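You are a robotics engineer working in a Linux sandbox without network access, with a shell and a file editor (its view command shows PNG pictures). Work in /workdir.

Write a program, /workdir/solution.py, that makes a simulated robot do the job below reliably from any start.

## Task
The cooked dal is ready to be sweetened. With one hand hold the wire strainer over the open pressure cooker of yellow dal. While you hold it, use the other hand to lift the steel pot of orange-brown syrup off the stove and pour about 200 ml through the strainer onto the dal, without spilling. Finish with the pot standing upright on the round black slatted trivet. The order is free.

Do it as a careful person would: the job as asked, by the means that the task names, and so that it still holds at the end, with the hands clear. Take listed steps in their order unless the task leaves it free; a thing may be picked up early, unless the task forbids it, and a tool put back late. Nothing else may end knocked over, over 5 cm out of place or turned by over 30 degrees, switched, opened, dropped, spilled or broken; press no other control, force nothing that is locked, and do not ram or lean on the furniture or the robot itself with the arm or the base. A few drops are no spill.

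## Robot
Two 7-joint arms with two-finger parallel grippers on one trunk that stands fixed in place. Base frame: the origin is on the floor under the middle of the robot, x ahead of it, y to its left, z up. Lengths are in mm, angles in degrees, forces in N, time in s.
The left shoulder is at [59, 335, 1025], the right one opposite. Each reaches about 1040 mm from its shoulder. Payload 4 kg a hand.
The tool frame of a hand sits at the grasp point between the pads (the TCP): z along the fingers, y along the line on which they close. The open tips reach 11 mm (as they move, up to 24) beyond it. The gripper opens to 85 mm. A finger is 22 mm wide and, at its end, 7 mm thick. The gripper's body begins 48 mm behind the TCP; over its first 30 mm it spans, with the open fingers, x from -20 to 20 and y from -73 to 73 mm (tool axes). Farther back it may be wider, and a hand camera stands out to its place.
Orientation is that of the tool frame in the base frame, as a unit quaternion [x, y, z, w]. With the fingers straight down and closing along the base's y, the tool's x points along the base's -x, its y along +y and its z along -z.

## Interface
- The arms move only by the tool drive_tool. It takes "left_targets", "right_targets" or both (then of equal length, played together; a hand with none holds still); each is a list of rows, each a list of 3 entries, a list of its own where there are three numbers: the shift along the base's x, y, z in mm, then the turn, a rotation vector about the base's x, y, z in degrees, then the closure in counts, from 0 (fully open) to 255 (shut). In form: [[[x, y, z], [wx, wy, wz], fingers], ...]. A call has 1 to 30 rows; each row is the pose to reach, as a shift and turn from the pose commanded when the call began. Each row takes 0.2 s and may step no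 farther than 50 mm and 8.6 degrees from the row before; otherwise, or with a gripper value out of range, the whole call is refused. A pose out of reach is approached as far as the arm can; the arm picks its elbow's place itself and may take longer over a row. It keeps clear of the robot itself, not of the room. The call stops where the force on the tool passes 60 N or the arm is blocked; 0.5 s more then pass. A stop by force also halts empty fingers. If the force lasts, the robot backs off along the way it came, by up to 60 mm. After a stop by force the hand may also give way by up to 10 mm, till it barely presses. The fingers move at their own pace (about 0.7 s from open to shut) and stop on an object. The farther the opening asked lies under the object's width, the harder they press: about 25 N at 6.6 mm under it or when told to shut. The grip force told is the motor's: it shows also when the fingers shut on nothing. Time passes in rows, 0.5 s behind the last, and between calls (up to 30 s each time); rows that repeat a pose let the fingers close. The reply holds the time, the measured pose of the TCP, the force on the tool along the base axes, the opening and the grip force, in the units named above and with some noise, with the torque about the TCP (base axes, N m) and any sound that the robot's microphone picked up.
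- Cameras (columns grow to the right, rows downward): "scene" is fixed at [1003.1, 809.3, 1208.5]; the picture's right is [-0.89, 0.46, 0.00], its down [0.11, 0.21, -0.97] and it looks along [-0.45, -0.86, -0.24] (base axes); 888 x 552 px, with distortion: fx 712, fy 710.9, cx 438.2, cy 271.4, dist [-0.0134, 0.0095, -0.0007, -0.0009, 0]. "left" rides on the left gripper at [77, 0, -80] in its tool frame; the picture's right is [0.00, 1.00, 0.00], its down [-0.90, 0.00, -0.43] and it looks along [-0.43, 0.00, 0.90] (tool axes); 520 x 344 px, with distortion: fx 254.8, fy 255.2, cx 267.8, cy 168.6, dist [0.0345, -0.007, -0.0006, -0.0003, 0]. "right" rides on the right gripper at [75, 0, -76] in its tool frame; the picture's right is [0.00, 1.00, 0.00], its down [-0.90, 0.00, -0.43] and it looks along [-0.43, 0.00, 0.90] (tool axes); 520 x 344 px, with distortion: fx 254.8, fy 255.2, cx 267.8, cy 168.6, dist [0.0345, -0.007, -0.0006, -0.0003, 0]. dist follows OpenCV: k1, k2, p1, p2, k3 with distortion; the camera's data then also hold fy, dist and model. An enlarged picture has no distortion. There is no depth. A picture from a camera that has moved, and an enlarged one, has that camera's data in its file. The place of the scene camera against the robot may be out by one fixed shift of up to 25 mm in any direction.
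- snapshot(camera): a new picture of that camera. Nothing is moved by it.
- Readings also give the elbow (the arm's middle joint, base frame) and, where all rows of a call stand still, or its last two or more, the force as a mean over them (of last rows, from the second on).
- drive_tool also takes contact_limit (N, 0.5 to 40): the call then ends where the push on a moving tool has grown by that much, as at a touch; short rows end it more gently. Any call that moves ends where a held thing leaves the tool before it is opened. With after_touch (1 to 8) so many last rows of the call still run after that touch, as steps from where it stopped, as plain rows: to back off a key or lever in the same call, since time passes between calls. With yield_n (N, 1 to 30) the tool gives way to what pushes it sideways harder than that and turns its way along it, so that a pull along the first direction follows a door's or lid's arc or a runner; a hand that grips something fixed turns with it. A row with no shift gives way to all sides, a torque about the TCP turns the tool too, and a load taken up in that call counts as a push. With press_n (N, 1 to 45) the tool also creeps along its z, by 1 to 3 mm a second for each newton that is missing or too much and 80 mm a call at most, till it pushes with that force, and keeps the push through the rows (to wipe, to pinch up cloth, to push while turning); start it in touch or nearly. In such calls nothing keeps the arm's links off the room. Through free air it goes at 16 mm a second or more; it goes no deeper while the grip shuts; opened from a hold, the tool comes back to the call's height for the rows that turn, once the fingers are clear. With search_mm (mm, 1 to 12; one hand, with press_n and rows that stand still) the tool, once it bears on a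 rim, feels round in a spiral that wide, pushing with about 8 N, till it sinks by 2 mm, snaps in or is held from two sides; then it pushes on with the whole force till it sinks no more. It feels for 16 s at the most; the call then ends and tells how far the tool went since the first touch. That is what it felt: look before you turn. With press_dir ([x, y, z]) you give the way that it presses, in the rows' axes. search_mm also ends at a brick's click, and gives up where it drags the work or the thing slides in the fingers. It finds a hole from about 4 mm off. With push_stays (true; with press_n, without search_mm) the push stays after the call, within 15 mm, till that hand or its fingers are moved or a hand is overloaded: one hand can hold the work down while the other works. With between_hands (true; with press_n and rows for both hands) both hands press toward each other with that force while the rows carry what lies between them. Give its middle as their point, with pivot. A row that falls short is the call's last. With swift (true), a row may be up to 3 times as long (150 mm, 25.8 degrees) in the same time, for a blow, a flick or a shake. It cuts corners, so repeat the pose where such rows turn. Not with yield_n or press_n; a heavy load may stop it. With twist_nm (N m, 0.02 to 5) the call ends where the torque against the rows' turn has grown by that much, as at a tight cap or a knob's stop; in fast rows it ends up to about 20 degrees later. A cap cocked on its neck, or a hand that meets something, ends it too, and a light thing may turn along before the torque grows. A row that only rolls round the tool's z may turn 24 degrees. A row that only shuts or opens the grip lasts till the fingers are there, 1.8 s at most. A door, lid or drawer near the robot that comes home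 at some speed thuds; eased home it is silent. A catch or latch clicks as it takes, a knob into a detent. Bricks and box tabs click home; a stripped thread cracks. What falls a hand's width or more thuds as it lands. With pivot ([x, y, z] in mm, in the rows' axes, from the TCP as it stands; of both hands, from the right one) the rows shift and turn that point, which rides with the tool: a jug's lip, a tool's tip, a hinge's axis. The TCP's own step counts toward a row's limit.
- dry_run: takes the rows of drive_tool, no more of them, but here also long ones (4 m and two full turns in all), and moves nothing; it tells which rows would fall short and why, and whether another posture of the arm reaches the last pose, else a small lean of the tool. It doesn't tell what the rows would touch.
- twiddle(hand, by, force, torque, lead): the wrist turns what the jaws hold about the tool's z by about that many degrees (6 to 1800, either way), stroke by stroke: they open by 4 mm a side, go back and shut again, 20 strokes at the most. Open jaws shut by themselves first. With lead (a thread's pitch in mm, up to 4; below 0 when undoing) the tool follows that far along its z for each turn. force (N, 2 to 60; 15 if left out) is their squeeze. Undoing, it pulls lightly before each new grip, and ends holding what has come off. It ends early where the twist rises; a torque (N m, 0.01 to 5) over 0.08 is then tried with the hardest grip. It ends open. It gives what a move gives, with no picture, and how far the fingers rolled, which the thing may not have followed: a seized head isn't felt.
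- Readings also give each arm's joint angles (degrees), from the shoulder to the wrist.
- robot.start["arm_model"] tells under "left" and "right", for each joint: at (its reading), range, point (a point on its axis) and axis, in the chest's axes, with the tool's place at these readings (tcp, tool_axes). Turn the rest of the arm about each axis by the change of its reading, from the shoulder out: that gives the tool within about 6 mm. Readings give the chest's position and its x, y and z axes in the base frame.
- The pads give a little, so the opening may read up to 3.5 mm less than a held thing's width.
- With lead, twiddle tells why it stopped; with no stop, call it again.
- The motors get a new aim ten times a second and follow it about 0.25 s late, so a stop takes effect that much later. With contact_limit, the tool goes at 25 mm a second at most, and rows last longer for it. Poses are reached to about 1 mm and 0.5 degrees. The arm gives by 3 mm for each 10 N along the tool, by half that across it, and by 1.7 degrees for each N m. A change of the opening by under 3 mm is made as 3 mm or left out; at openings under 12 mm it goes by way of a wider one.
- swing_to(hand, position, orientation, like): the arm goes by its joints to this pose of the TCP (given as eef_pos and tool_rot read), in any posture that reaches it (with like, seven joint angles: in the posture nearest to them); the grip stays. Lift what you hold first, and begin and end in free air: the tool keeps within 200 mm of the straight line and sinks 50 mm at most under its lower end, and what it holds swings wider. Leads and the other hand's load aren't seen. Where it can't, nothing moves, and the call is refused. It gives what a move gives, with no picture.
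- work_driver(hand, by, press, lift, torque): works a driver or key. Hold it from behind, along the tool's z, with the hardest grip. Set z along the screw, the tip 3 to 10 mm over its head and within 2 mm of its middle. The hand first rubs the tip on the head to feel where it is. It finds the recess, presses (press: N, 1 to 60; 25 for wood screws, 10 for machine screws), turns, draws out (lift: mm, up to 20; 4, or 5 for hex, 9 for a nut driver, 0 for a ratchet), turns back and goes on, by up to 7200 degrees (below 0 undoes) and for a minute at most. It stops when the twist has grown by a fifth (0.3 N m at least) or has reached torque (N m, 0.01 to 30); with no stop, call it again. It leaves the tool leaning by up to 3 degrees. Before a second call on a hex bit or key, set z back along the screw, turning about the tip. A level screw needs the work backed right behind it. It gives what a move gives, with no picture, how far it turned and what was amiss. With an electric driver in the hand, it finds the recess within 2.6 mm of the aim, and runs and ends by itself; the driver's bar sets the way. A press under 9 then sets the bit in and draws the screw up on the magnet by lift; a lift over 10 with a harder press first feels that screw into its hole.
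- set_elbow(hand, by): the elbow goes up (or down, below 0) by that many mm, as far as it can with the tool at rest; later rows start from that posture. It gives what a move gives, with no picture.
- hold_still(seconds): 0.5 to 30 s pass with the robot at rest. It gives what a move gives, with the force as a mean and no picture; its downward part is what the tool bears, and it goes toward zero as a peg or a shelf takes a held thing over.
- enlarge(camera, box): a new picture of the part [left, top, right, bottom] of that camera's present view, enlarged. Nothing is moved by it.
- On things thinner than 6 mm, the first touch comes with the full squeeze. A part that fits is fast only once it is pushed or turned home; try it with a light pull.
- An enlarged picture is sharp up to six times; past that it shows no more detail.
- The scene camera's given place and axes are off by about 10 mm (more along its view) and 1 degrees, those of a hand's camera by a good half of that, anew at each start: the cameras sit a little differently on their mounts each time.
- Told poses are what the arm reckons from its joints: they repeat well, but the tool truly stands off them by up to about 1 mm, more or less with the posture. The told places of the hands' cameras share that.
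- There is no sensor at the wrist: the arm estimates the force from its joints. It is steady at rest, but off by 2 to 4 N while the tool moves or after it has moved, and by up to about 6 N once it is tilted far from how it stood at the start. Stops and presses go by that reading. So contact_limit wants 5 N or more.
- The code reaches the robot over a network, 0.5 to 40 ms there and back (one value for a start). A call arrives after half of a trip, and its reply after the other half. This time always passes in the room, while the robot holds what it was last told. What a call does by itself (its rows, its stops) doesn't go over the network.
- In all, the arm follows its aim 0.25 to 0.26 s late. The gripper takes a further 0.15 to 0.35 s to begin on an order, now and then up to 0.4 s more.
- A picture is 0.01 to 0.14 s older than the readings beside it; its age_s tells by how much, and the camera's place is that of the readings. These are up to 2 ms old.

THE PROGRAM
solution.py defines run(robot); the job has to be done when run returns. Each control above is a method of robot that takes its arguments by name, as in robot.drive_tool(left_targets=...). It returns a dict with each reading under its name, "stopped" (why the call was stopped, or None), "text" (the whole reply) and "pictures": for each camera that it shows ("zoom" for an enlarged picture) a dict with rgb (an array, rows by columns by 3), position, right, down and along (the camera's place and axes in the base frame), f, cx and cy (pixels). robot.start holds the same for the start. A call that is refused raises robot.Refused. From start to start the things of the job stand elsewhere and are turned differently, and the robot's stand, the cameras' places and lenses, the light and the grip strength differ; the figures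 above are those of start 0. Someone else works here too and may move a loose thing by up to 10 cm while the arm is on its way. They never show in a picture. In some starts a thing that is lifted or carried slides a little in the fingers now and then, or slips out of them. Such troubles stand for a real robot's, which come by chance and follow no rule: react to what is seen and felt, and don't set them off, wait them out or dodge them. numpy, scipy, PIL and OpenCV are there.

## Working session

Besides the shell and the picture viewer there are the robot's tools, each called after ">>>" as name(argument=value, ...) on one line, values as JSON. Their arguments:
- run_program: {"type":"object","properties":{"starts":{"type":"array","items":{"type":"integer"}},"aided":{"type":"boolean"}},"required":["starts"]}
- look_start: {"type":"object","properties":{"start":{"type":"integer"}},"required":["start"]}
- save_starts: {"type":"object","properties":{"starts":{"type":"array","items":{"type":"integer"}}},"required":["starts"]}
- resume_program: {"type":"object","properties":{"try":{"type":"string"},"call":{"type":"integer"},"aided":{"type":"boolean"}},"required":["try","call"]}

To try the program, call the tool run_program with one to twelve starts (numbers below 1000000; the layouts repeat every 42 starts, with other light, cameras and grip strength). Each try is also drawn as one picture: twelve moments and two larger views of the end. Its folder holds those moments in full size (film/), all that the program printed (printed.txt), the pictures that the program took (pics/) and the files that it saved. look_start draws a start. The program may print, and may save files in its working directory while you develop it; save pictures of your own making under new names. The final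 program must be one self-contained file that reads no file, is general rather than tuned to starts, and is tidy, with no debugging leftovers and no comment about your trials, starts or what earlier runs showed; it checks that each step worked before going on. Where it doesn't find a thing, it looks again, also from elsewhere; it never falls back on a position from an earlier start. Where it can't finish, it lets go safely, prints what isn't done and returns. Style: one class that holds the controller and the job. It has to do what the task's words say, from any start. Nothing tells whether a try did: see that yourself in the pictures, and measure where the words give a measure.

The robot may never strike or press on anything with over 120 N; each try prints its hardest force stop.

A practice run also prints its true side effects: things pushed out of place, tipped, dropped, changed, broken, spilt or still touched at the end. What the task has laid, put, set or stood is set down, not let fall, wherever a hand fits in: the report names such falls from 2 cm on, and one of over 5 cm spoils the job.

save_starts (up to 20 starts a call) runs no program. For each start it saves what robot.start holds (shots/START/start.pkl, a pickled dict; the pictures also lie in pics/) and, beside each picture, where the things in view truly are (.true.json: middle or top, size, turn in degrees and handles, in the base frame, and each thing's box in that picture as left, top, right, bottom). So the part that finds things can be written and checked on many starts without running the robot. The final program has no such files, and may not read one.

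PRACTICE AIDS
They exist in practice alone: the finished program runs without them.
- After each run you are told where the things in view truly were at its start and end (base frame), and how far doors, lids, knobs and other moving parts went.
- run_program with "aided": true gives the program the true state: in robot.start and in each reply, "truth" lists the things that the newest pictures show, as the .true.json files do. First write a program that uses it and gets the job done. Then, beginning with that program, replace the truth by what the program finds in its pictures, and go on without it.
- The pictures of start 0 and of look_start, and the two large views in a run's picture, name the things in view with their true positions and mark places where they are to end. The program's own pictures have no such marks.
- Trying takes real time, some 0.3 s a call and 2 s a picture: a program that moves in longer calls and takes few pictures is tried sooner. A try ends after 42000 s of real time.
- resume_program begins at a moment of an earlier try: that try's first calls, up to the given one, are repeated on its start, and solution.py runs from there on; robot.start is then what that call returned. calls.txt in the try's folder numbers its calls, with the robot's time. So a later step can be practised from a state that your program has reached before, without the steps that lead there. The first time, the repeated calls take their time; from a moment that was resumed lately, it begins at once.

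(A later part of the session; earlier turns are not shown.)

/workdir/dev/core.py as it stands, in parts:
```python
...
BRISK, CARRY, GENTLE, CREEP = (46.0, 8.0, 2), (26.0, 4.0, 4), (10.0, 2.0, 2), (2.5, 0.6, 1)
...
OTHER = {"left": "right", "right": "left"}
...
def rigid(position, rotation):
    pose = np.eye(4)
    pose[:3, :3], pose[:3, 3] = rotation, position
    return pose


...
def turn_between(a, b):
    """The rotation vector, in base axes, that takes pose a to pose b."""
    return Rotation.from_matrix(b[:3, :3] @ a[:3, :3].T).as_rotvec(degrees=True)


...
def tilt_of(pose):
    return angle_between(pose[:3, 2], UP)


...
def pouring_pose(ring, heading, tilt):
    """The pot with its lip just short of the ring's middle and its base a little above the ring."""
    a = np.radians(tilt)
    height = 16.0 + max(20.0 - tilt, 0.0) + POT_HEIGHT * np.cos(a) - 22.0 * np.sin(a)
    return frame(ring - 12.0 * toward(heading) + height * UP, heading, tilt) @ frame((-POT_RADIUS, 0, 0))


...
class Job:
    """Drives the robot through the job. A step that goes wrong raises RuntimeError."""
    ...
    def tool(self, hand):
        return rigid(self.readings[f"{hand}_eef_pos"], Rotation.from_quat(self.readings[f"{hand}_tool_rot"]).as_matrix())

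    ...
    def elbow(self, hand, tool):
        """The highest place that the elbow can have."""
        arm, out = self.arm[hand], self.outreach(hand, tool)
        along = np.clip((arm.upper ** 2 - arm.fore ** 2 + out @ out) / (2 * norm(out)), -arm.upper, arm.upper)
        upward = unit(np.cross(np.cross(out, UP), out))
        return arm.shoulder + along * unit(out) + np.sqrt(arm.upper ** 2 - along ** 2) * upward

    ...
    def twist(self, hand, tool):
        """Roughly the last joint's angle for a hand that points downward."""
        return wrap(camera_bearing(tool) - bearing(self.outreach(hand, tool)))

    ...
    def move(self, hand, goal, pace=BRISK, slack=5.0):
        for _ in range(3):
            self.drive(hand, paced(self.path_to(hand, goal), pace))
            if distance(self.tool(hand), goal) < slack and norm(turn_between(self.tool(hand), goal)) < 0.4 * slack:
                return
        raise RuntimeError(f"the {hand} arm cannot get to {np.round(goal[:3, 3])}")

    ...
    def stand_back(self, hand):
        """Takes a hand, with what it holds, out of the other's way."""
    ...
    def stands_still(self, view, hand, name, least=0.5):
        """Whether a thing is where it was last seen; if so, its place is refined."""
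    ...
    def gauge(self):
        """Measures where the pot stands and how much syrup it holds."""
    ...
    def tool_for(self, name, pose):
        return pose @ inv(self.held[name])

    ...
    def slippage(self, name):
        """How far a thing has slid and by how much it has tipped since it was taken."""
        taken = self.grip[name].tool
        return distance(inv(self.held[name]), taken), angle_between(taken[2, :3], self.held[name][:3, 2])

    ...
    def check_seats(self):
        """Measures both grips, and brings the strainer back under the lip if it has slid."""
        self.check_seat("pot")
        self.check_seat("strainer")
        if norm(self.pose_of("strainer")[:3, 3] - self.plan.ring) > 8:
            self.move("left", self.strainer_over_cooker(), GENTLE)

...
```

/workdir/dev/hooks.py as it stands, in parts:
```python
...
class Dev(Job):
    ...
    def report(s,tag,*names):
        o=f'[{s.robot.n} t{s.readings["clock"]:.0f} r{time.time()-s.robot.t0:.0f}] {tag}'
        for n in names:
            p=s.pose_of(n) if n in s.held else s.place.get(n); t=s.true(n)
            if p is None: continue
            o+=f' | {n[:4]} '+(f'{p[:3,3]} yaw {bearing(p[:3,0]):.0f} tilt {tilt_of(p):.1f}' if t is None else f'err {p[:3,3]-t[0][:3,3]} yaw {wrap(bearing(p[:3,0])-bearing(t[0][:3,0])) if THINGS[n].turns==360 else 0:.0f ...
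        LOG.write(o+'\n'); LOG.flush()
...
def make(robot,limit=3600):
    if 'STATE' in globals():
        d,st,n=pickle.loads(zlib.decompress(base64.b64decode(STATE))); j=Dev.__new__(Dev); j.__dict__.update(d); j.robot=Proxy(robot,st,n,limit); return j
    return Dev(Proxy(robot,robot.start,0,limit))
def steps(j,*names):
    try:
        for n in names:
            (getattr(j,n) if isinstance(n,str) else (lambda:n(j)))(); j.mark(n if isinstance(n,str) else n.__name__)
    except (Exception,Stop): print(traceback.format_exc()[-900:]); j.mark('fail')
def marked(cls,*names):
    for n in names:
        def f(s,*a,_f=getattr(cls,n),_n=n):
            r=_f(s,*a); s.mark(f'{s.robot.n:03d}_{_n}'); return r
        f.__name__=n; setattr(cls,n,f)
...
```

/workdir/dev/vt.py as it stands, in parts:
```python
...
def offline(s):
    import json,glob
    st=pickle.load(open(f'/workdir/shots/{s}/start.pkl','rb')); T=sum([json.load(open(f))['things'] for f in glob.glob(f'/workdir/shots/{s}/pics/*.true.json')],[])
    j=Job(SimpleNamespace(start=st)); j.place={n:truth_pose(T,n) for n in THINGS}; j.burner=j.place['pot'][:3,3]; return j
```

```bash
cd /workdir && sed -n 400,745p dev/job.py
```

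```text
    def rim_for_pot(self, hand):
        """The firmest grip on the pot's rim that a hand can reach."""
        centre, options = self.place["pot"][:3, 3], []
        outward = bearing(centre - self.arm[hand].shoulder)
        for aside, slant in product((0, 25, -25, 50, -50, 75), RIM_SLANTS):
            grip = rim_grip(*slant)
            tool = frame(centre, outward + aside - bearing(-backed(grip.tool, self.arm[hand].hand)[:3, 3])) @ grip.tool
            margin = min(self.ease(hand, tool), self.ease(hand, backed(tool, STAND_OFF)), self.room_gap(placed(tool, HAND)),
                         self.spot_on_trivet(hand, grip.tool)[1])
            options.append((margin, tool, grip))
            if margin > 12:
                break
        return max(options, key=lambda option: option[0])[1:]

    def grip_for_strainer(self):
        """The most upright grip that has room here and gives the arm enough reach at the cooker."""
        def merit(lean):
            grip = strainer_grip(lean).tool
            tools = [backed(self.place["strainer"] @ grip, by) for by in (0, STAND_OFF)]
            here = min(min(self.room_gap(placed(tool, HAND[1:])), self.ease("left", tool) + 25) for tool in tools)
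            there = max(self.ease("left", frame(self.ring_place(15), handle) @ grip) for handle in range(60, 131, 10))
            return 10 * min(here, 10) + min(there, 35)

        grip = strainer_grip(max((0, 5, 10, 15, 20, 25, -5, -10, -15), key=merit))
        return self.place["strainer"] @ grip.tool, grip

    def spot_on_trivet(self, hand, grip):
        """The pot's pose on the trivet with its flange clear of the stove, and the hand's margin there."""
        centre = self.place["trivet"][:3, 3] + POT_HEIGHT * UP
        flange = arc(POT_RADIUS, spacing=8.0)[:, :4] * (1, 1, 1, 0)
        spots = [centre + offset * toward(a) for offset in (0, 4, 8, 12, 16, 20) for a in range(0, 360, 30)]
        spot = max(spots, key=lambda s: min(self.room_gap(placed(frame(s), flange)), 8) - 0.1 * norm(s - centre))
        straight = bearing(spot - self.arm[hand].shoulder) - bearing(-backed(grip, self.arm[hand].hand)[:3, 3])

        def margin(aside):
            tool = frame(spot, straight + aside) @ grip
            gap = self.room_gap(placed(tool, HAND))
            return min(gap, self.ease(hand, tool), self.ease(hand, shifted(tool, 160 * UP)) + 30, 40)

        aside = max(range(-120, 121, 10), key=lambda aside: margin(aside) - 0.03 * abs(aside))
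        return frame(spot, straight + aside), margin(aside)

    # Taking and leaving

    def take(self, name, grip_for):
        """Brings the open fingers round a thing, looking again on the way, and shuts them."""
        hand = self.hand_of[name]
        self.disturbed.add(name)
        goal, grip = grip_for()
        ready = backed(goal, STAND_OFF)
        self.rise(hand)
        self.closure[hand] = grip.ajar
        self.pass_by(hand, shifted(ready, max(self.worktop + 290 - ready[2, 3], 20) * UP))
        self.move(hand, ready, CARRY, 12.0)
        if not self.stands_still(self.look(hand), hand, name):
            raise RuntimeError(f"the {name} is no longer where it was")
        goal, self.grip[name] = grip_for()
        self.move(hand, backed(goal, 45), GENTLE)
        if self.feel_toward(hand, goal, GENTLE, 9, 5) and self.stands_still(self.look(hand), hand, name):
            self.set_fingers(hand, (grip.ajar + 2 * grip.near) // 3, grip.near, SHUT, SHUT)
            if abs(self.opening(name) - grip.width) < 6:
                self.held[name] = inv(self.grip[name].tool)
                return
        self.let_go(name)
        raise RuntimeError(f"the {name} was not between the fingers")

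    def lift_off(self, name, *shifts):
        """Lifts a thing a little; if it does not follow the fingers, it is set down again."""
        hand = self.hand_of[name]
        path = [shifted(self.tool(hand), by) for by in (0 * UP, *shifts)]
        self.drive(hand, paced(path, LIFTING))
        try:
            self.check_seat(name)
            slid, tipped = self.slippage(name)
            if slid > 8 or tipped > (12 if name == "strainer" else 6):
                raise RuntimeError(f"the {name} turned in the fingers")
        except RuntimeError:
            self.drive(hand, paced(path[::-1], LIFTING), touch=15)
            self.held[name] = inv(self.grip[name].tool)
            self.let_go(name)
            raise

    def let_go(self, name):
        hand, grip = self.hand_of[name], self.grip[name]
        if name in self.held:
            self.place[name] = self.pose_of(name)
            del self.held[name]
        if self.closure[hand] != grip.ajar:
            self.set_fingers(hand, grip.near, (grip.ajar + 2 * grip.near) // 3, grip.ajar, grip.ajar)
        self.pass_by(hand, backed(self.tool(hand), STAND_OFF), GENTLE)

    def lower_onto(self, name, pose, press, slack):
        """Lowers a thing till it stands at a pose; tells whether nothing stopped it sooner."""
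        hand = self.hand_of[name]
        self.check_seat(name)
        self.move(hand, self.tool_for(name, shifted(pose, 12 * UP)), GENTLE)
        return self.feel_toward(hand, self.tool_for(name, shifted(pose, -press * UP)), CREEP, 7, press + slack)

    # The steps of the job

    def survey(self):
        self.stand_back("left")
        self.search("right", "cooker", "pot")
        self.gauge()
        self.full_ml, self.burner = self.left_ml, self.place["pot"][:3, 3]
        self.find("cooker")
        self.stand_back("right")
        self.search("left", "strainer", "trivet")
        self.calibrate("strainer")
        self.worktop = self.place["strainer"][2, 3] - STRAINER_HEIGHT
        self.find("trivet")
        self.strainer_home = self.place["strainer"]

    def find_anew(self, name):
        """Finds a thing again, with the other hand out of the way, if it may have been moved."""
        if name in self.disturbed:
            self.stand_back(OTHER[self.hand_of[name]])
            self.find(name)
            if name == "strainer" or self.place[name][2, 3] > self.burner[2] - 30:
                self.calibrate(name)

    def take_strainer(self):
        self.find_anew("strainer")
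        self.take("strainer", self.grip_for_strainer)
        self.strainer_at_home = False
        self.lift_off("strainer", 20 * UP)

    def clamp_pot(self):
        self.find_anew("pot")
        self.stand_back("right")
        self.plan_pour()
        tool, grip = self.clamp_for_pot()
        ready = backed(tool, STAND_OFF)
        self.make_way(self.tool("right"), shifted(ready, 110 * UP), ready, tool, self.plan.staging @ grip.tool)
        self.take("pot", self.clamp_for_pot)
        self.lift_off("pot", 25 * UP)

    def line_up(self):
        """Brings the strainer into the cooker's mouth, with the pot waiting beside it."""
        self.plan_pour()
        self.make_way(self.tool("right"), self.tool_for("pot", self.plan.staging))
        self.stand_back("right")
        self.check_seat("pot")
        slid, tipped = self.slippage("pot")
        if slid > 10 or tipped > 8:
            self.return_pot()
            raise RuntimeError("the pot sits too loosely for pouring")
        self.check_seat("strainer")
        self.pass_by("left", self.strainer_over_cooker(50), CARRY)
        if not self.stands_still(self.check_seat("strainer"), "left", "cooker"):
            self.pass_by("left", self.strainer_over_cooker(200), CARRY)
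            before = self.place["cooker"]
            seen = detect(self.look("left"), self.mount["left"], "cooker", before[:3, 3], 200)
            if seen is None:
                raise RuntimeError("cannot see the cooker under the strainer")
            if distance(seen, before) > 9:
                self.place["cooker"] = seen
                raise RuntimeError("the cooker is no longer where it was")
            self.pass_by("left", self.strainer_over_cooker(50), CARRY)
        self.move("left", self.strainer_over_cooker(), GENTLE)

    def check_seats(self):
        """Measures both grips, and brings the strainer back under the lip if it has slid."""
        self.check_seat("pot")
        self.check_seat("strainer")
        if norm(self.pose_of("strainer")[:3, 3] - self.plan.ring) > 8:
            self.move("left", self.strainer_over_cooker(), GENTLE)

    def tilt_pot(self, end, pace):
        start = tilt_of(self.pose_of("pot"))
        tilts = np.linspace(start, end, int(abs(end - start) / 2) + 2)[1:]
        path = [self.tool_for("pot", pouring_pose(self.plan.ring, self.plan.heading, tilt)) for tilt in tilts]
        self.drive("right", paced([self.tool("right")] + path, pace))

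    def pour(self):
        """Tilts the pot slowly till it can hold no more than is to stay in it, and lets that run off."""
        onset = tilt_for_volume(self.left_ml + 50)
        steepest = tilt_for_volume(self.full_ml - WANTED_ML - CLINGING_ML)
        self.check_seats()
        self.move("right", self.tool_for("pot", pouring_pose(self.plan.ring, self.plan.heading, 0)), CARRY)
        try:
            self.tilt_pot(onset, TIPPING)
            self.check_seats()
            self.gauged, self.pours = False, self.pours + 1
            self.tilt_pot(steepest - 3, POURING)
            self.check_seat("pot")
            self.tilt_pot(steepest, POURING)
            self.wait(RUN_OFF_S)
        finally:
            if "pot" in self.held:
                self.tilt_pot(0, TIPPING)
        self.wait(DRIP_S)

    def return_strainer(self):
        if "strainer" not in self.held:
            self.take_strainer()
        self.stand_back("right")
        self.check_seat("strainer")
        self.stand_back("left")
        self.check_seat("strainer")
        self.pass_by("left", self.tool_for("strainer", shifted(self.strainer_home, 40 * UP)), CARRY)
        if not self.lower_onto("strainer", self.strainer_home, 0.0, 10):
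            raise RuntimeError("something is in the strainer's place")
        self.let_go("strainer")
        self.strainer_at_home = True
        self.rise("left")

    def return_pot(self):
        """Stands the pot on the burner again."""
        hand = self.hand_of["pot"]
        self.stand_back(OTHER[hand]) if "strainer" not in self.held else None
        self.check_seat("pot")
        self.place["pot"] = frame(self.burner)
        heading = bearing(self.clamp_for_pot()[0][:3, 2]) if self.pot_is_clamped() else self.heading_of("pot")
        self.carry_over("pot", frame(self.burner, heading), self.burner[2] + POT_LIFT)
        if not self.lower_onto("pot", frame(self.burner, heading), 5, 6):
            raise RuntimeError("something is in the pot's way on the burner")
        self.let_go("pot")
        self.place["pot"] = frame(self.burner)
        self.rise(hand)

    def pinch_pot(self):
        """Takes the pot by its rim with the hand that has less far to reach, here and at the trivet."""
        self.find_anew("pot")
        ends = np.array([self.place[name][:2, 3] for name in ("pot", "trivet")])
        hand = min(self.arm, key=lambda hand: norm(ends - self.arm[hand].shoulder[:2], axis=1).max())
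        self.hand_of["pot"] = hand
        self.stand_back(OTHER[hand])
        self.take("pot", lambda: self.rim_for_pot(hand))
        inward = toward(bearing(-self.outreach(hand, self.tool(hand))))
        self.lift_off("pot", 16 * UP, 25 * UP + 10 * inward)

    def watch_trivet(self):
        """Aims the free hand's camera at the trivet, from the side that the pot leaves free."""
        hand, centre = OTHER[self.hand_of["pot"]], self.place["trivet"][:3, 3]
        side = -70 if hand == "left" else 95
        self.rise(hand)
        self.pass_by(hand, self.vantage(hand, centre, side - bearing(centre - self.arm[hand].shoulder), 44, 480, 0))

    def trivet_in_place(self, least):
        """Whether the watching camera shows the trivet where it was last seen."""
        hand = OTHER[self.hand_of["pot"]]
        return self.stands_still(self.look(hand, self.place["trivet"][:3, 3], 150), hand, "trivet", least)

    def follow_trivet(self):
        """Finds a trivet that has been moved, with the pot held out of the way."""
        self.stand_back(self.hand_of["pot"])
        self.hand_of["trivet"] = OTHER[self.hand_of["pot"]]
        self.find("trivet")
        self.stand_back(self.hand_of["trivet"])

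    def set_pot_down(self):
        hand = self.hand_of["pot"]
        self.watch_trivet()
        if self.trivet_in_place(0.5):
            self.check_seat("pot")
            spot = self.spot_on_trivet(hand, inv(self.held["pot"]))[0]
            self.carry_over("pot", spot, self.burner[2] + 25)
            self.check_seat("pot")
            self.move(hand, self.tool_for("pot", shifted(spot, 45 * UP)), CARRY)
            if self.trivet_in_place(0.3) and self.lower_onto("pot", spot, 7, 6):
                self.let_go("pot")
                self.rise(hand)
                return
        self.follow_trivet()
        raise RuntimeError("the trivet is no longer where it was")

    def check_pot_on_trivet(self):
        """Looks whether the pot stands level over the trivet's middle and at the trivet's height."""
        hand, centre = OTHER[self.hand_of["pot"]], self.place["trivet"][:3, 3]
        view = self.look(hand, centre + 40 * UP, 150)
        pose, grade = refit(view, self.mount[hand], "pot", frame(self.place["pot"][:3, 3]), outline_of("pot"),
                            (8, 8, 8, 3, 3, 0), (14, 7, 3, 2))
        off = pose[:3, 3] - centre - POT_HEIGHT * UP
        if grade < 0.5 or tilt_of(pose) > 5 or norm(off[:2]) > 35 or abs(off[2]) > 10:
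            raise RuntimeError("the pot does not stand well on the trivet")
        self.pot_on_trivet = True

    def poured_ml(self):
        return self.full_ml - self.left_ml

    def sweeten(self):
        """Pours, and tops up if the level shows that too little has run."""
        if self.strainer_home is None:
            self.survey()
        while True:
            if not self.gauged:
                self.clear_hands()
                self.gauge()
            if self.poured_ml() > WANTED_ML - SHORT_ML or self.pours == POURS:
                return
            if "strainer" not in self.held:
                self.take_strainer()
            if "pot" not in self.held:
                self.clamp_pot()
            self.line_up()
            self.pour()

    def clear_hands(self):
        if not self.strainer_at_home:
            self.return_strainer()
        if self.pot_is_clamped():
            self.return_pot()

    def put_away(self):
        self.clear_hands()
        if "pot" not in self.held:
            self.pinch_pot()
        self.set_pot_down()
        self.check_pot_on_trivet()

    def put_down(self, name):
        """Lowers a thing onto whatever is under it, and lets go."""
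        hand = self.hand_of[name]
        self.feel_toward(hand, shifted(self.tool(hand), (self.worktop - self.tool(hand)[2, 3]) * UP), GENTLE, 7, 1)
        self.let_go(name)
        self.rise(hand)

    def keep_trying(self, task, times):
        for _ in range(times):
            try:
                task()
                return True
            except (RuntimeError, self.robot.Refused) as trouble:
                print(f"Trouble: {trouble}.")
        return False

    def run(self):
        self.keep_trying(self.sweeten, TROUBLES)
        if self.strainer_home is not None:
            self.keep_trying(self.put_away, TROUBLES)
        if "pot" in self.held:
            self.keep_trying(self.return_pot, 1)
        for name in list(self.held):
            self.keep_trying(lambda: self.put_down(name), 1)
        for hand in self.arm:
            self.keep_trying(lambda: self.rise(hand), 1)
        print(f"Poured about {self.poured_ml():.0f} ml." if self.gauged else "The amount poured is not measured.")
        undone = {"pouring the syrup": self.gauged and self.poured_ml() <= WANTED_ML - SHORT_ML,
                  "putting the strainer back": not self.strainer_at_home,
                  "standing the pot on the trivet": not self.pot_on_trivet}
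        for step in filter(undone.get, undone):
            print(f"Not done: {step}.")
```

```bash
cd /workdir && cat dev/hooks.py dev/mk.py dev/r4.py dev/show.py dev/raw.py dev/tr.sh dev/vt.py
```

```text
# ---------------- dev hooks (not part of the final program)
import sys, random, pickle, time, base64, zlib, traceback
np.set_printoptions(precision=1, suppress=True, linewidth=200)
KEY={'pot':'steel pot','cooker':'pressure cooker','strainer':'wire strainer','trivet':'trivet'}
LOG=open('log.txt','w')
class Stop(BaseException): pass
class Proxy:
    def __init__(s, robot, start, n=0, limit=3600):
        s.r=robot; s.start=start; s.Refused=robot.Refused; s.n=n; s.t0=time.time(); s.limit=limit; s.truth={}; s.last=None; s.trace=open('trace.txt','w')
        for t in start.get('truth') or []: s.truth[t['name']]=t
    def __getattr__(s,name):
        f=getattr(s.r,name)
        def call(**k):
            if time.time()-s.t0>s.limit: raise Stop('watchdog')
            t=time.time(); r=f(**k); s.n+=1; s.last=r
            for x in r.get('truth') or []: s.truth[x['name']]=x
            h='left' if 'left_targets' in k or k.get('camera')=='left' or k.get('hand')=='left' else 'right'
            st=[x.name for x in traceback.extract_stack()[:-1] if x.name not in('run','<module>')][-5:]
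            s.trace.write(f"{s.n} {name[:5]} {h[0]} {'>'.join(st)} n{len(k.get(h+'_targets',[]))} t{r.get('clock',0):.1f} real{time.time()-t:.1f} p{np.array(r.get(h+'_eef_pos',[0]))} q{np.round(r.get(h+'_joint angles',[0])).astype(int)} w{r.get(h+'_gripper_width')} g{r.get(h+'_grasp_force')} F{np.array(r.get(h+'_force',[0]))} {r.get('stopped') or ''}\n"); s.trace.flush()
            return r
        return call
class Dev(Job):
    def true(s,name):
        t=s.robot.truth.get(KEY[name])
        if not t: return None
        c=np.array(t['centre'])-{'cooker':64,'strainer':58}.get(name,0)*toward(t['yaw']); c[2]=t['foot_top_z'][1]
        return frame(c,t['yaw']),t['tilt']
    def report(s,tag,*names):
        o=f'[{s.robot.n} t{s.readings["clock"]:.0f} r{time.time()-s.robot.t0:.0f}] {tag}'
        for n in names:
            p=s.pose_of(n) if n in s.held else s.place.get(n); t=s.true(n)
            if p is None: continue
            o+=f' | {n[:4]} '+(f'{p[:3,3]} yaw {bearing(p[:3,0]):.0f} tilt {tilt_of(p):.1f}' if t is None else f'err {p[:3,3]-t[0][:3,3]} yaw {wrap(bearing(p[:3,0])-bearing(t[0][:3,0])) if THINGS[n].turns==360 else 0:.0f} tilt {tilt_of(p):.1f}/{t[1]}')
        LOG.write(o+'\n'); LOG.flush()
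    def look(s,hand,*a):
        v=Job.look(s,hand,*a); st=[x.name for x in traceback.extract_stack()[:-1]][-2:]
        pickle.dump(dict(pic=list(s.robot.last['pictures'].values())[0],tool=v.tool,hand=hand,mount=s.mount[hand],truth=list(s.robot.truth.values()),place=s.place,held=s.held,where=st,width=s.readings[hand+'_gripper_width']),open(f'v{s.robot.n:03d}_{hand[0]}_{st[-1]}.pkl','wb'))
        return v
    def stands_still(s,view,hand,name,*a):
        sh=fit([view], s.mount[hand], s.place[name], outline_of(name), (6,6,1,0,0,2 if THINGS[name].turns else 0), reaches=(9,5,3,2))[2]
        r=Job.stands_still(s,view,hand,name,*a); s.report(f'still {r} {sh:.2f}',name); return r
    def check_seat(s,name):
        old=s.held[name]; v=Job.check_seat(s,name); d=inv(old)@s.held[name]
        s.report(f'seat {norm(d[:3,3]):.1f}mm {turn_between(np.eye(4),d)[:2]} w{s.readings[s.HAND_OF[name]+"_gripper_width"]} g{s.readings[s.HAND_OF[name]+"_grasp_force"]:.0f}',name); return v
    def calibrate(s,name,*a):
        v=Job.calibrate(s,name,*a); s.report('cal',name); return v
    def find(s,name): Job.find(s,name); s.report('find',name)
    def measure_syrup(s,v,p):
        r=Job.measure_syrup(s,v,p); s.report(f'syrup {r:.0f} at {tilt_of(p[0]):.1f} hold {volume_at_tilt(tilt_of(p[0])):.0f} F{s.readings["right_force"][2]} {s.readings["left_force"][2]}'); return r
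    def keep_trying(s,task,times):
        def t():
            try: task()
            except (RuntimeError,s.robot.Refused) as e:
                s.report('TROUBLE '+'>'.join(x.name for x in traceback.extract_tb(e.__traceback__)[2:])+' '+str(e)[:150]); raise
        return Job.keep_trying(s,t,times)
    def mark(s,tag):
        d={k:v for k,v in s.__dict__.items() if k!='robot'}; d['readings']={k:v for k,v in s.readings.items() if k!='pictures'}
        st=dict(s.robot.start); st['pictures']={k:{**p,'rgb':p['rgb']*0} for k,p in st['pictures'].items()}
        pickle.dump((d,st,s.robot.n),open(f'mark_{tag}.pkl','wb')); s.report('MARK '+tag)
def make(robot,limit=3600):
    if 'STATE' in globals():
        d,st,n=pickle.loads(zlib.decompress(base64.b64decode(STATE))); j=Dev.__new__(Dev); j.__dict__.update(d); j.robot=Proxy(robot,st,n,limit); return j
    return Dev(Proxy(robot,robot.start,0,limit))
def steps(j,*names):
    try:
        for n in names:
            (getattr(j,n) if isinstance(n,str) else (lambda:n(j)))(); j.mark(n if isinstance(n,str) else n.__name__)
    except (Exception,Stop): print(traceback.format_exc()[-900:]); j.mark('fail')
def marked(cls,*names):
    for n in names:
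        def f(s,*a,_f=getattr(cls,n),_n=n):
            r=_f(s,*a); s.mark(f'{s.robot.n:03d}_{_n}'); return r
        f.__name__=n; setattr(cls,n,f)
marked(Dev,'survey','take_strainer','take_pot','line_up','pour','return_strainer','set_pot_down')
# usage: mk.py main.py [mark.pkl]; core.py = head.py + job.py
import sys,base64,zlib,pickle
core=open('/workdir/dev/head.py').read()+open('/workdir/dev/job.py').read(); open('/workdir/dev/core.py','w').write(core)
if len(sys.argv)>1:
    if sys.argv[1]=='final': s=core+'\n\ndef run(robot):\n    Job(robot).run()\n'
    else:
        s=core+open('/workdir/dev/hooks.py').read()
        if len(sys.argv)>2:
            b=open(sys.argv[2],'rb').read(); s+=f'STATE={base64.b64encode(zlib.compress(b))!r}\n'; print('resume at call',pickle.loads(b)[2])
        s+=open(sys.argv[1]).read()
    compile(s,'s','exec'); open('/workdir/solution.py','w').write(s)
def dry(s):
    s.steady_strainer(); s.check_seat('pot'); base=s.tool('right')
    rows=[s.tool_for('pot',pouring_pose(s.plan.ring,s.plan.heading,t)) for t in range(4,49,4)]
    r=s.robot.dry_run(right_targets=[[(p-base)[:3,3].tolist(),turn_between(base,p).tolist(),255] for p in rows]); s.report('dry '+r['text'][:150].replace('\n',' '))
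    s.stands_still(s.look('left'),'left','cooker')
    s.left_ml=s.full_ml-200
Dev.pour=dry
_take=Dev.take_strainer
def take2(s):
    _take(s)
    if distance(s.place['strainer'],s.strainer_home)>20:
        if random.Random().random()<0.5: s.strainer_home=frame(s.place['strainer'][:3,3],bearing(s.place['strainer'][:3,0])); print('home = moved place')
        else: print('home = first place')
Dev.take_strainer=take2
def run(robot):
    j=make(robot,1800); steps(j,'run')
exec(open('/workdir/dev/vt.py').read())
import sys,glob
ims=[]
for pat in sys.argv[1:]:
  for f in sorted(glob.glob('/workdir/runs/'+pat)):
    e=pickle.load(open(f,'rb')); v=make_view(e['pic'],e['tool']); im=v.rgb.copy(); cam=e['tool']@e['mount']
    for n,p in e['place'].items():
        if n in e['held']:
            if Job.HAND_OF[n]!=e['hand']: continue
            p=e['tool']@e['held'][n]
        uv=project(v,cam,apply(p,outline_of(n)[::2,:3]))
        for u in uv[in_picture(v,uv)]: cv2.circle(im,(int(round(u[0])),int(round(u[1]))),1,(255,0,0),-1)
    im=cv2.resize(im,(520,344)); cv2.putText(im,f.split('/')[-2][4:]+' '+f.split('/')[-1][:-4],(4,16),0,.5,(0,255,0),1); ims.append(im)
while len(ims)%3: ims.append(ims[0]*0)
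cv2.imwrite('/workdir/dev/o.png',np.vstack([np.hstack(ims[i:i+3]) for i in range(0,len(ims),3)])[...,::-1])
import glob,sys,pickle,cv2,numpy as np
ims=[]
for pat in sys.argv[1:]:
  for f in sorted(glob.glob('/workdir/runs/'+pat)):
    im=cv2.imread(f)[...,::-1] if f.endswith('png') else np.asarray(pickle.load(open(f,'rb'))['pic']['rgb'])
    im=cv2.resize(im,(650,430),interpolation=cv2.INTER_AREA if im.shape[1]>650 else cv2.INTER_CUBIC); cv2.putText(im,'/'.join(f.split('/')[-2:])[4:-4],(4,16),0,.5,(0,255,0),1); ims.append(im)
k=2 if len(ims)<=4 else 3
while len(ims)%k: ims.append(ims[0]*0)
cv2.imwrite('/workdir/dev/o.png',np.vstack([np.hstack(ims[i:i+k]) for i in range(0,len(ims),k)])[...,::-1]); print(len(ims))
#!/bin/bash
# tr.sh run from to : compact trace
awk -v a=$2 -v b=$3 '$1>=a && $1<=b && $2=="drive"' runs/$1/trace.txt | sed -E 's/ drive / /; s/[a-z_<>]*>([a-z_]+>[a-z_]+>[a-z_]+)>drive/\1/; s/stopped in row/ST/; s/; the commanded.*//; s/ +/ /g' | cut -c1-190
import pickle,time
exec(open('/workdir/dev/core.py').read())
np.set_printoptions(precision=1,suppress=True,linewidth=200)
def truth_pose(T,name):
    key={'pot':'steel pot','cooker':'pressure cooker','strainer':'wire strainer','trivet':'trivet'}[name]
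    t=[t for t in T if t['name']==key]
    if not t: return None
    t=t[0]; c=np.array(t['centre'])-{'cooker':64,'strainer':58}.get(name,0)*toward(t['yaw']); c[2]=t['foot_top_z'][1]
    return frame(c,t['yaw'])
def nominal(e):
    c=e['pic']; return np.linalg.inv(e['tool'])@rigid(c['position'],np.column_stack([c['right'],c['down'],c['along']]))
def logs(s):
    L=pickle.load(open(f'/workdir/runs/010_start{s}/log.pkl','rb')); T=sum([e['truth'] for e in L],[])
    return {e['hand'][0]+e['tag']:e for e in L},T
SS=(0,3,8,12,21,31,33,35)
def offline(s):
    import json,glob
    st=pickle.load(open(f'/workdir/shots/{s}/start.pkl','rb')); T=sum([json.load(open(f))['things'] for f in glob.glob(f'/workdir/shots/{s}/pics/*.true.json')],[])
    j=Job(SimpleNamespace(start=st)); j.place={n:truth_pose(T,n) for n in THINGS}; j.burner=j.place['pot'][:3,3]; return j
```

```bash
cd /workdir && python3 - <<'E'
import re
p='dev/job.py'; s=open(p).read()
s=s.replace('''        self.stand_back(OTHER[hand]) if "strainer" not in self.held else None
''','''        if "strainer" not in self.held:
            self.stand_back(OTHER[hand])
''')
open(p,'w').write(s)
p='dev/hooks.py'; s=open(p).read()
s=s.replace('HAND_OF','hand_of')
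a=s.index('    def stands_still'); b=s.index('    def check_seat')
s=s[:a]+'''    def stands_still(s,view,hand,name,*a):
        r=Job.stands_still(s,view,hand,name,*a); s.report(f'still {r} {GRADE[0]:.2f}',name); return r
'''+s[b:]
s=s.replace("s.report(f'seat {norm(d[:3,3]):.1f}mm","s.report(f'seat q{GRADE[0]:.2f} slip{np.array(s.slippage(name))} {norm(d[:3,3]):.1f}mm")
a=s.index('    def measure_syrup'); b=s.index('    def keep_trying')
s=s[:a]+'''    def gauge(s):
        Job.gauge(s); s.report(f'gauge {s.left_ml:.0f}')
    def plan_pour(s):
        Job.plan_pour(s); s.report(f'plan heading {s.plan.heading} handle {s.plan.handle}')
    def check_pot_on_trivet(s):
        try: Job.check_pot_on_trivet(s)
        finally: s.report(f'ontrivet {GRADE[0]:.2f} {GRADE[1][:3,3]-s.place["trivet"][:3,3]} tilt {tilt_of(GRADE[1]):.1f}','pot','trivet')
'''+s[b:]
s=s.replace("class Stop(BaseException): pass","""GRADE=[0,np.eye(4)]; _refit=refit
def refit(*a,**k):
    p,g=_refit(*a,**k); GRADE[:]=g,p; return p,g
class Stop(BaseException): pass""")
s=s.replace("marked(Dev,'survey','take_strainer','take_pot','line_up','pour','return_strainer','set_pot_down')","marked(Dev,'survey','take_strainer','clamp_pot','line_up','pour','return_strainer','return_pot','pinch_pot','set_pot_down')")
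s=s.replace("place=s.place,held=s.held,","place=s.place,held=s.held,hand_of=s.hand_of,")
open(p,'w').write(s)
p='dev/show.py'; s=open(p).read()
s=s.replace("Job.HAND_OF[n]","e['hand_of'][n]")
open(p,'w').write(s)
E
cat > dev/r9.py <<'E'
def dry(s):
    s.check_seats()
    s.move("right", s.tool_for("pot", pouring_pose(s.plan.ring, s.plan.heading, 0)), CARRY)
    s.check_seats(); base=s.tool('right'); s.weak=s.readings['right_grasp_force']<27
    rows=[s.tool_for('pot',pouring_pose(s.plan.ring,s.plan.heading,t)) for t in range(4,45,4)]
    r=s.robot.dry_run(right_targets=[[(p-base)[:3,3].tolist(),turn_between(base,p).tolist(),255] for p in rows]); s.report('dry '+r['text'][:150].replace('\n',' '))
    s.gauged, s.pours = False, s.pours + 1
Dev.pour=dry
_g=Dev.gauge
def g2(s):
    _g(s)
    if s.pours: s.left_ml-=200
Dev.gauge=g2
_l=Dev.lift_off
def l2(s,name,*a):
    if name=='pot' and s.pours and s.weak: raise Stop('weak hand: no wedge with a full pot')
    _l(s,name,*a)
Dev.lift_off=l2
def run(robot):
    j=make(robot,2400); steps(j,'run')
E
python3 dev/mk.py dev/r9.py && python3 -c "
import ast;ast.parse(open('/workdir/solution.py').read())"; python3 -m pyflakes dev/core.py 2>&1 | head
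```

```text
python3.13: No module named pyflakes
```

```bash
cd /workdir && cat > dev/mock.py <<'E'
# ideal robot + truth-based perception: catches logic errors, counts rows
exec(open('/workdir/dev/vt.py').read())
import sys,traceback
class Ref(Exception): pass
class Mock:
    Refused=Ref
    def __init__(s,start): s.start=start; s.r=dict(start); s.t=0; s.log=[]; s.j=None
    def out(s): s.r['stopped']=None; s.r['clock']=s.t; return dict(s.r)
    def drive_tool(s,left_targets=None,right_targets=None,contact_limit=None):
        h='left' if left_targets else 'right'; rows=left_targets or right_targets
        assert len(rows)<=30
        P=np.array([[0,0,0]]+[r[0] for r in rows],float); R=Rotation.from_rotvec(np.array([[0,0,0]]+[r[1] for r in rows],float),degrees=True)
        st=norm(np.diff(P,axis=0),axis=1); an=np.degrees((R[1:]*R[:-1].inv()).magnitude())
        if st.max()>50 or an.max()>8.6: raise Ref(f'step {st.max()} {an.max()}')
        base=rigid(s.r[h+'_eef_pos'],Rotation.from_quat(s.r[h+'_tool_rot']).as_matrix())
        s.r[h+'_eef_pos']=base[:3,3]+P[-1]; s.r[h+'_tool_rot']=(R[-1]*Rotation.from_matrix(base[:3,:3])).as_quat()
        c=rows[-1][2]; w=85*(1-c/255); j=s.j
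        if c==255: w=[g.width for n,g in j.grip.items() if j.hand_of[n]==h][-1] if not(h=='left' and 'pot' in j.grip and j.hand_of['pot']=='left' and j.strainer_at_home) else j.grip['pot'].width
        s.r[h+'_gripper_width']=w
        T=j.__class__.tool(SimpleNamespace(readings=s.r),h); s.r[h+'_elbow']=j.elbow(h,T)
        q=list(s.r[h+'_joint angles']); q[6]=j.arm[h].sense*j.twist(h,T); s.r[h+'_joint angles']=q
        dt=(np.maximum(st/25,0.2).sum() if contact_limit else 0.2*len(rows))+0.5; s.t+=dt
        s.log.append((h,[rigid(base[:3,3]+p,(r*Rotation.from_matrix(base[:3,:3])).as_matrix()) for p,r in zip(P,R)],dt,[x.name for x in traceback.extract_stack()[3:-1]],dict(j.held),j.tool(OTHER[h])))
        return s.out()
    def hold_still(s,seconds): s.t+=seconds; return s.out()
    def set_elbow(s,hand,by): return s.out()
def mock(n,verbose=False):
    j=offline(n); truth=dict(j.place); st=j.robot.start; m=Mock(st); j=Job(m); m.j=j; g=globals()
    def det(view,mount,name,around,half): return j.place.get(name,truth[name])
    g['detect']=det; g['refit']=lambda view,mount,name,pose,*a:(pose,1.0); g['fit']=lambda views,mount,pose,*a,**k:(pose,mount,1.0)
    g['syrup_level']=lambda *a: -41.3 if not j.pours else -54.0
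    j.look=lambda hand,*a: SimpleNamespace(tool=j.tool(hand))
    times={}
    for name in ('survey','take_strainer','clamp_pot','line_up','pour','return_strainer','return_pot','gauge','pinch_pot','set_pot_down'):
        def f(_f=getattr(j,name),_n=name):
            t=m.t; _f(); times[_n]=round(m.t-t)
        setattr(j,name,f)
    j.run(); print(n,round(m.t),times,j.hand_of['pot'],round(tilt_of(j.grip['pot'].tool)))
    return j,m
if __name__=='__main__':
    for n in map(int,sys.argv[1:]): mock(n)
E
python3 dev/mock.py 0 3 8 20 25 33 34 39
```

```text
Poured about 199 ml.
0 199 {'gauge': 12, 'survey': 39, 'take_strainer': 13, 'clamp_pot': 26, 'line_up': 15, 'pour': 17, 'return_strainer': 27, 'return_pot': 19, 'pinch_pot': 15, 'set_pot_down': 17} left 138
Poured about 199 ml.
3 189 {'gauge': 12, 'survey': 39, 'take_strainer': 12, 'clamp_pot': 20, 'line_up': 16, 'pour': 17, 'return_strainer': 21, 'return_pot': 20, 'pinch_pot': 12, 'set_pot_down': 18} right 147
Poured about 199 ml.
8 184 {'gauge': 12, 'survey': 39, 'take_strainer': 13, 'clamp_pot': 17, 'line_up': 13, 'pour': 17, 'return_strainer': 20, 'return_pot': 18, 'pinch_pot': 12, 'set_pot_down': 20} right 142
Poured about 199 ml.
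20 188 {'gauge': 12, 'survey': 39, 'take_strainer': 14, 'clamp_pot': 17, 'line_up': 16, 'pour': 17, 'return_strainer': 21, 'return_pot': 18, 'pinch_pot': 13, 'set_pot_down': 20} right 147
Poured about 199 ml.
25 197 {'gauge': 12, 'survey': 40, 'take_strainer': 13, 'clamp_pot': 25, 'line_up': 13, 'pour': 17, 'return_strainer': 25, 'return_pot': 18, 'pinch_pot': 14, 'set_pot_down': 19} left 147
Poured about 199 ml.
33 211 {'gauge': 12, 'survey': 40, 'take_strainer': 15, 'clamp_pot': 32, 'line_up': 13, 'pour': 17, 'return_strainer': 32, 'return_pot': 19, 'pinch_pot': 13, 'set_pot_down': 18} right 147
Poured about 199 ml.
34 188 {'gauge': 12, 'survey': 40, 'take_strainer': 14, 'clamp_pot': 18, 'line_up': 15, 'pour': 17, 'return_strainer': 18, 'return_pot': 19, 'pinch_pot': 13, 'set_pot_down': 21} right 147
Poured about 199 ml.
39 202 {'gauge': 12, 'survey': 40, 'take_strainer': 13, 'clamp_pot': 26, 'line_up': 15, 'pour': 17, 'return_strainer': 26, 'return_pot': 19, 'pinch_pot': 15, 'set_pot_down': 19} left 142
```

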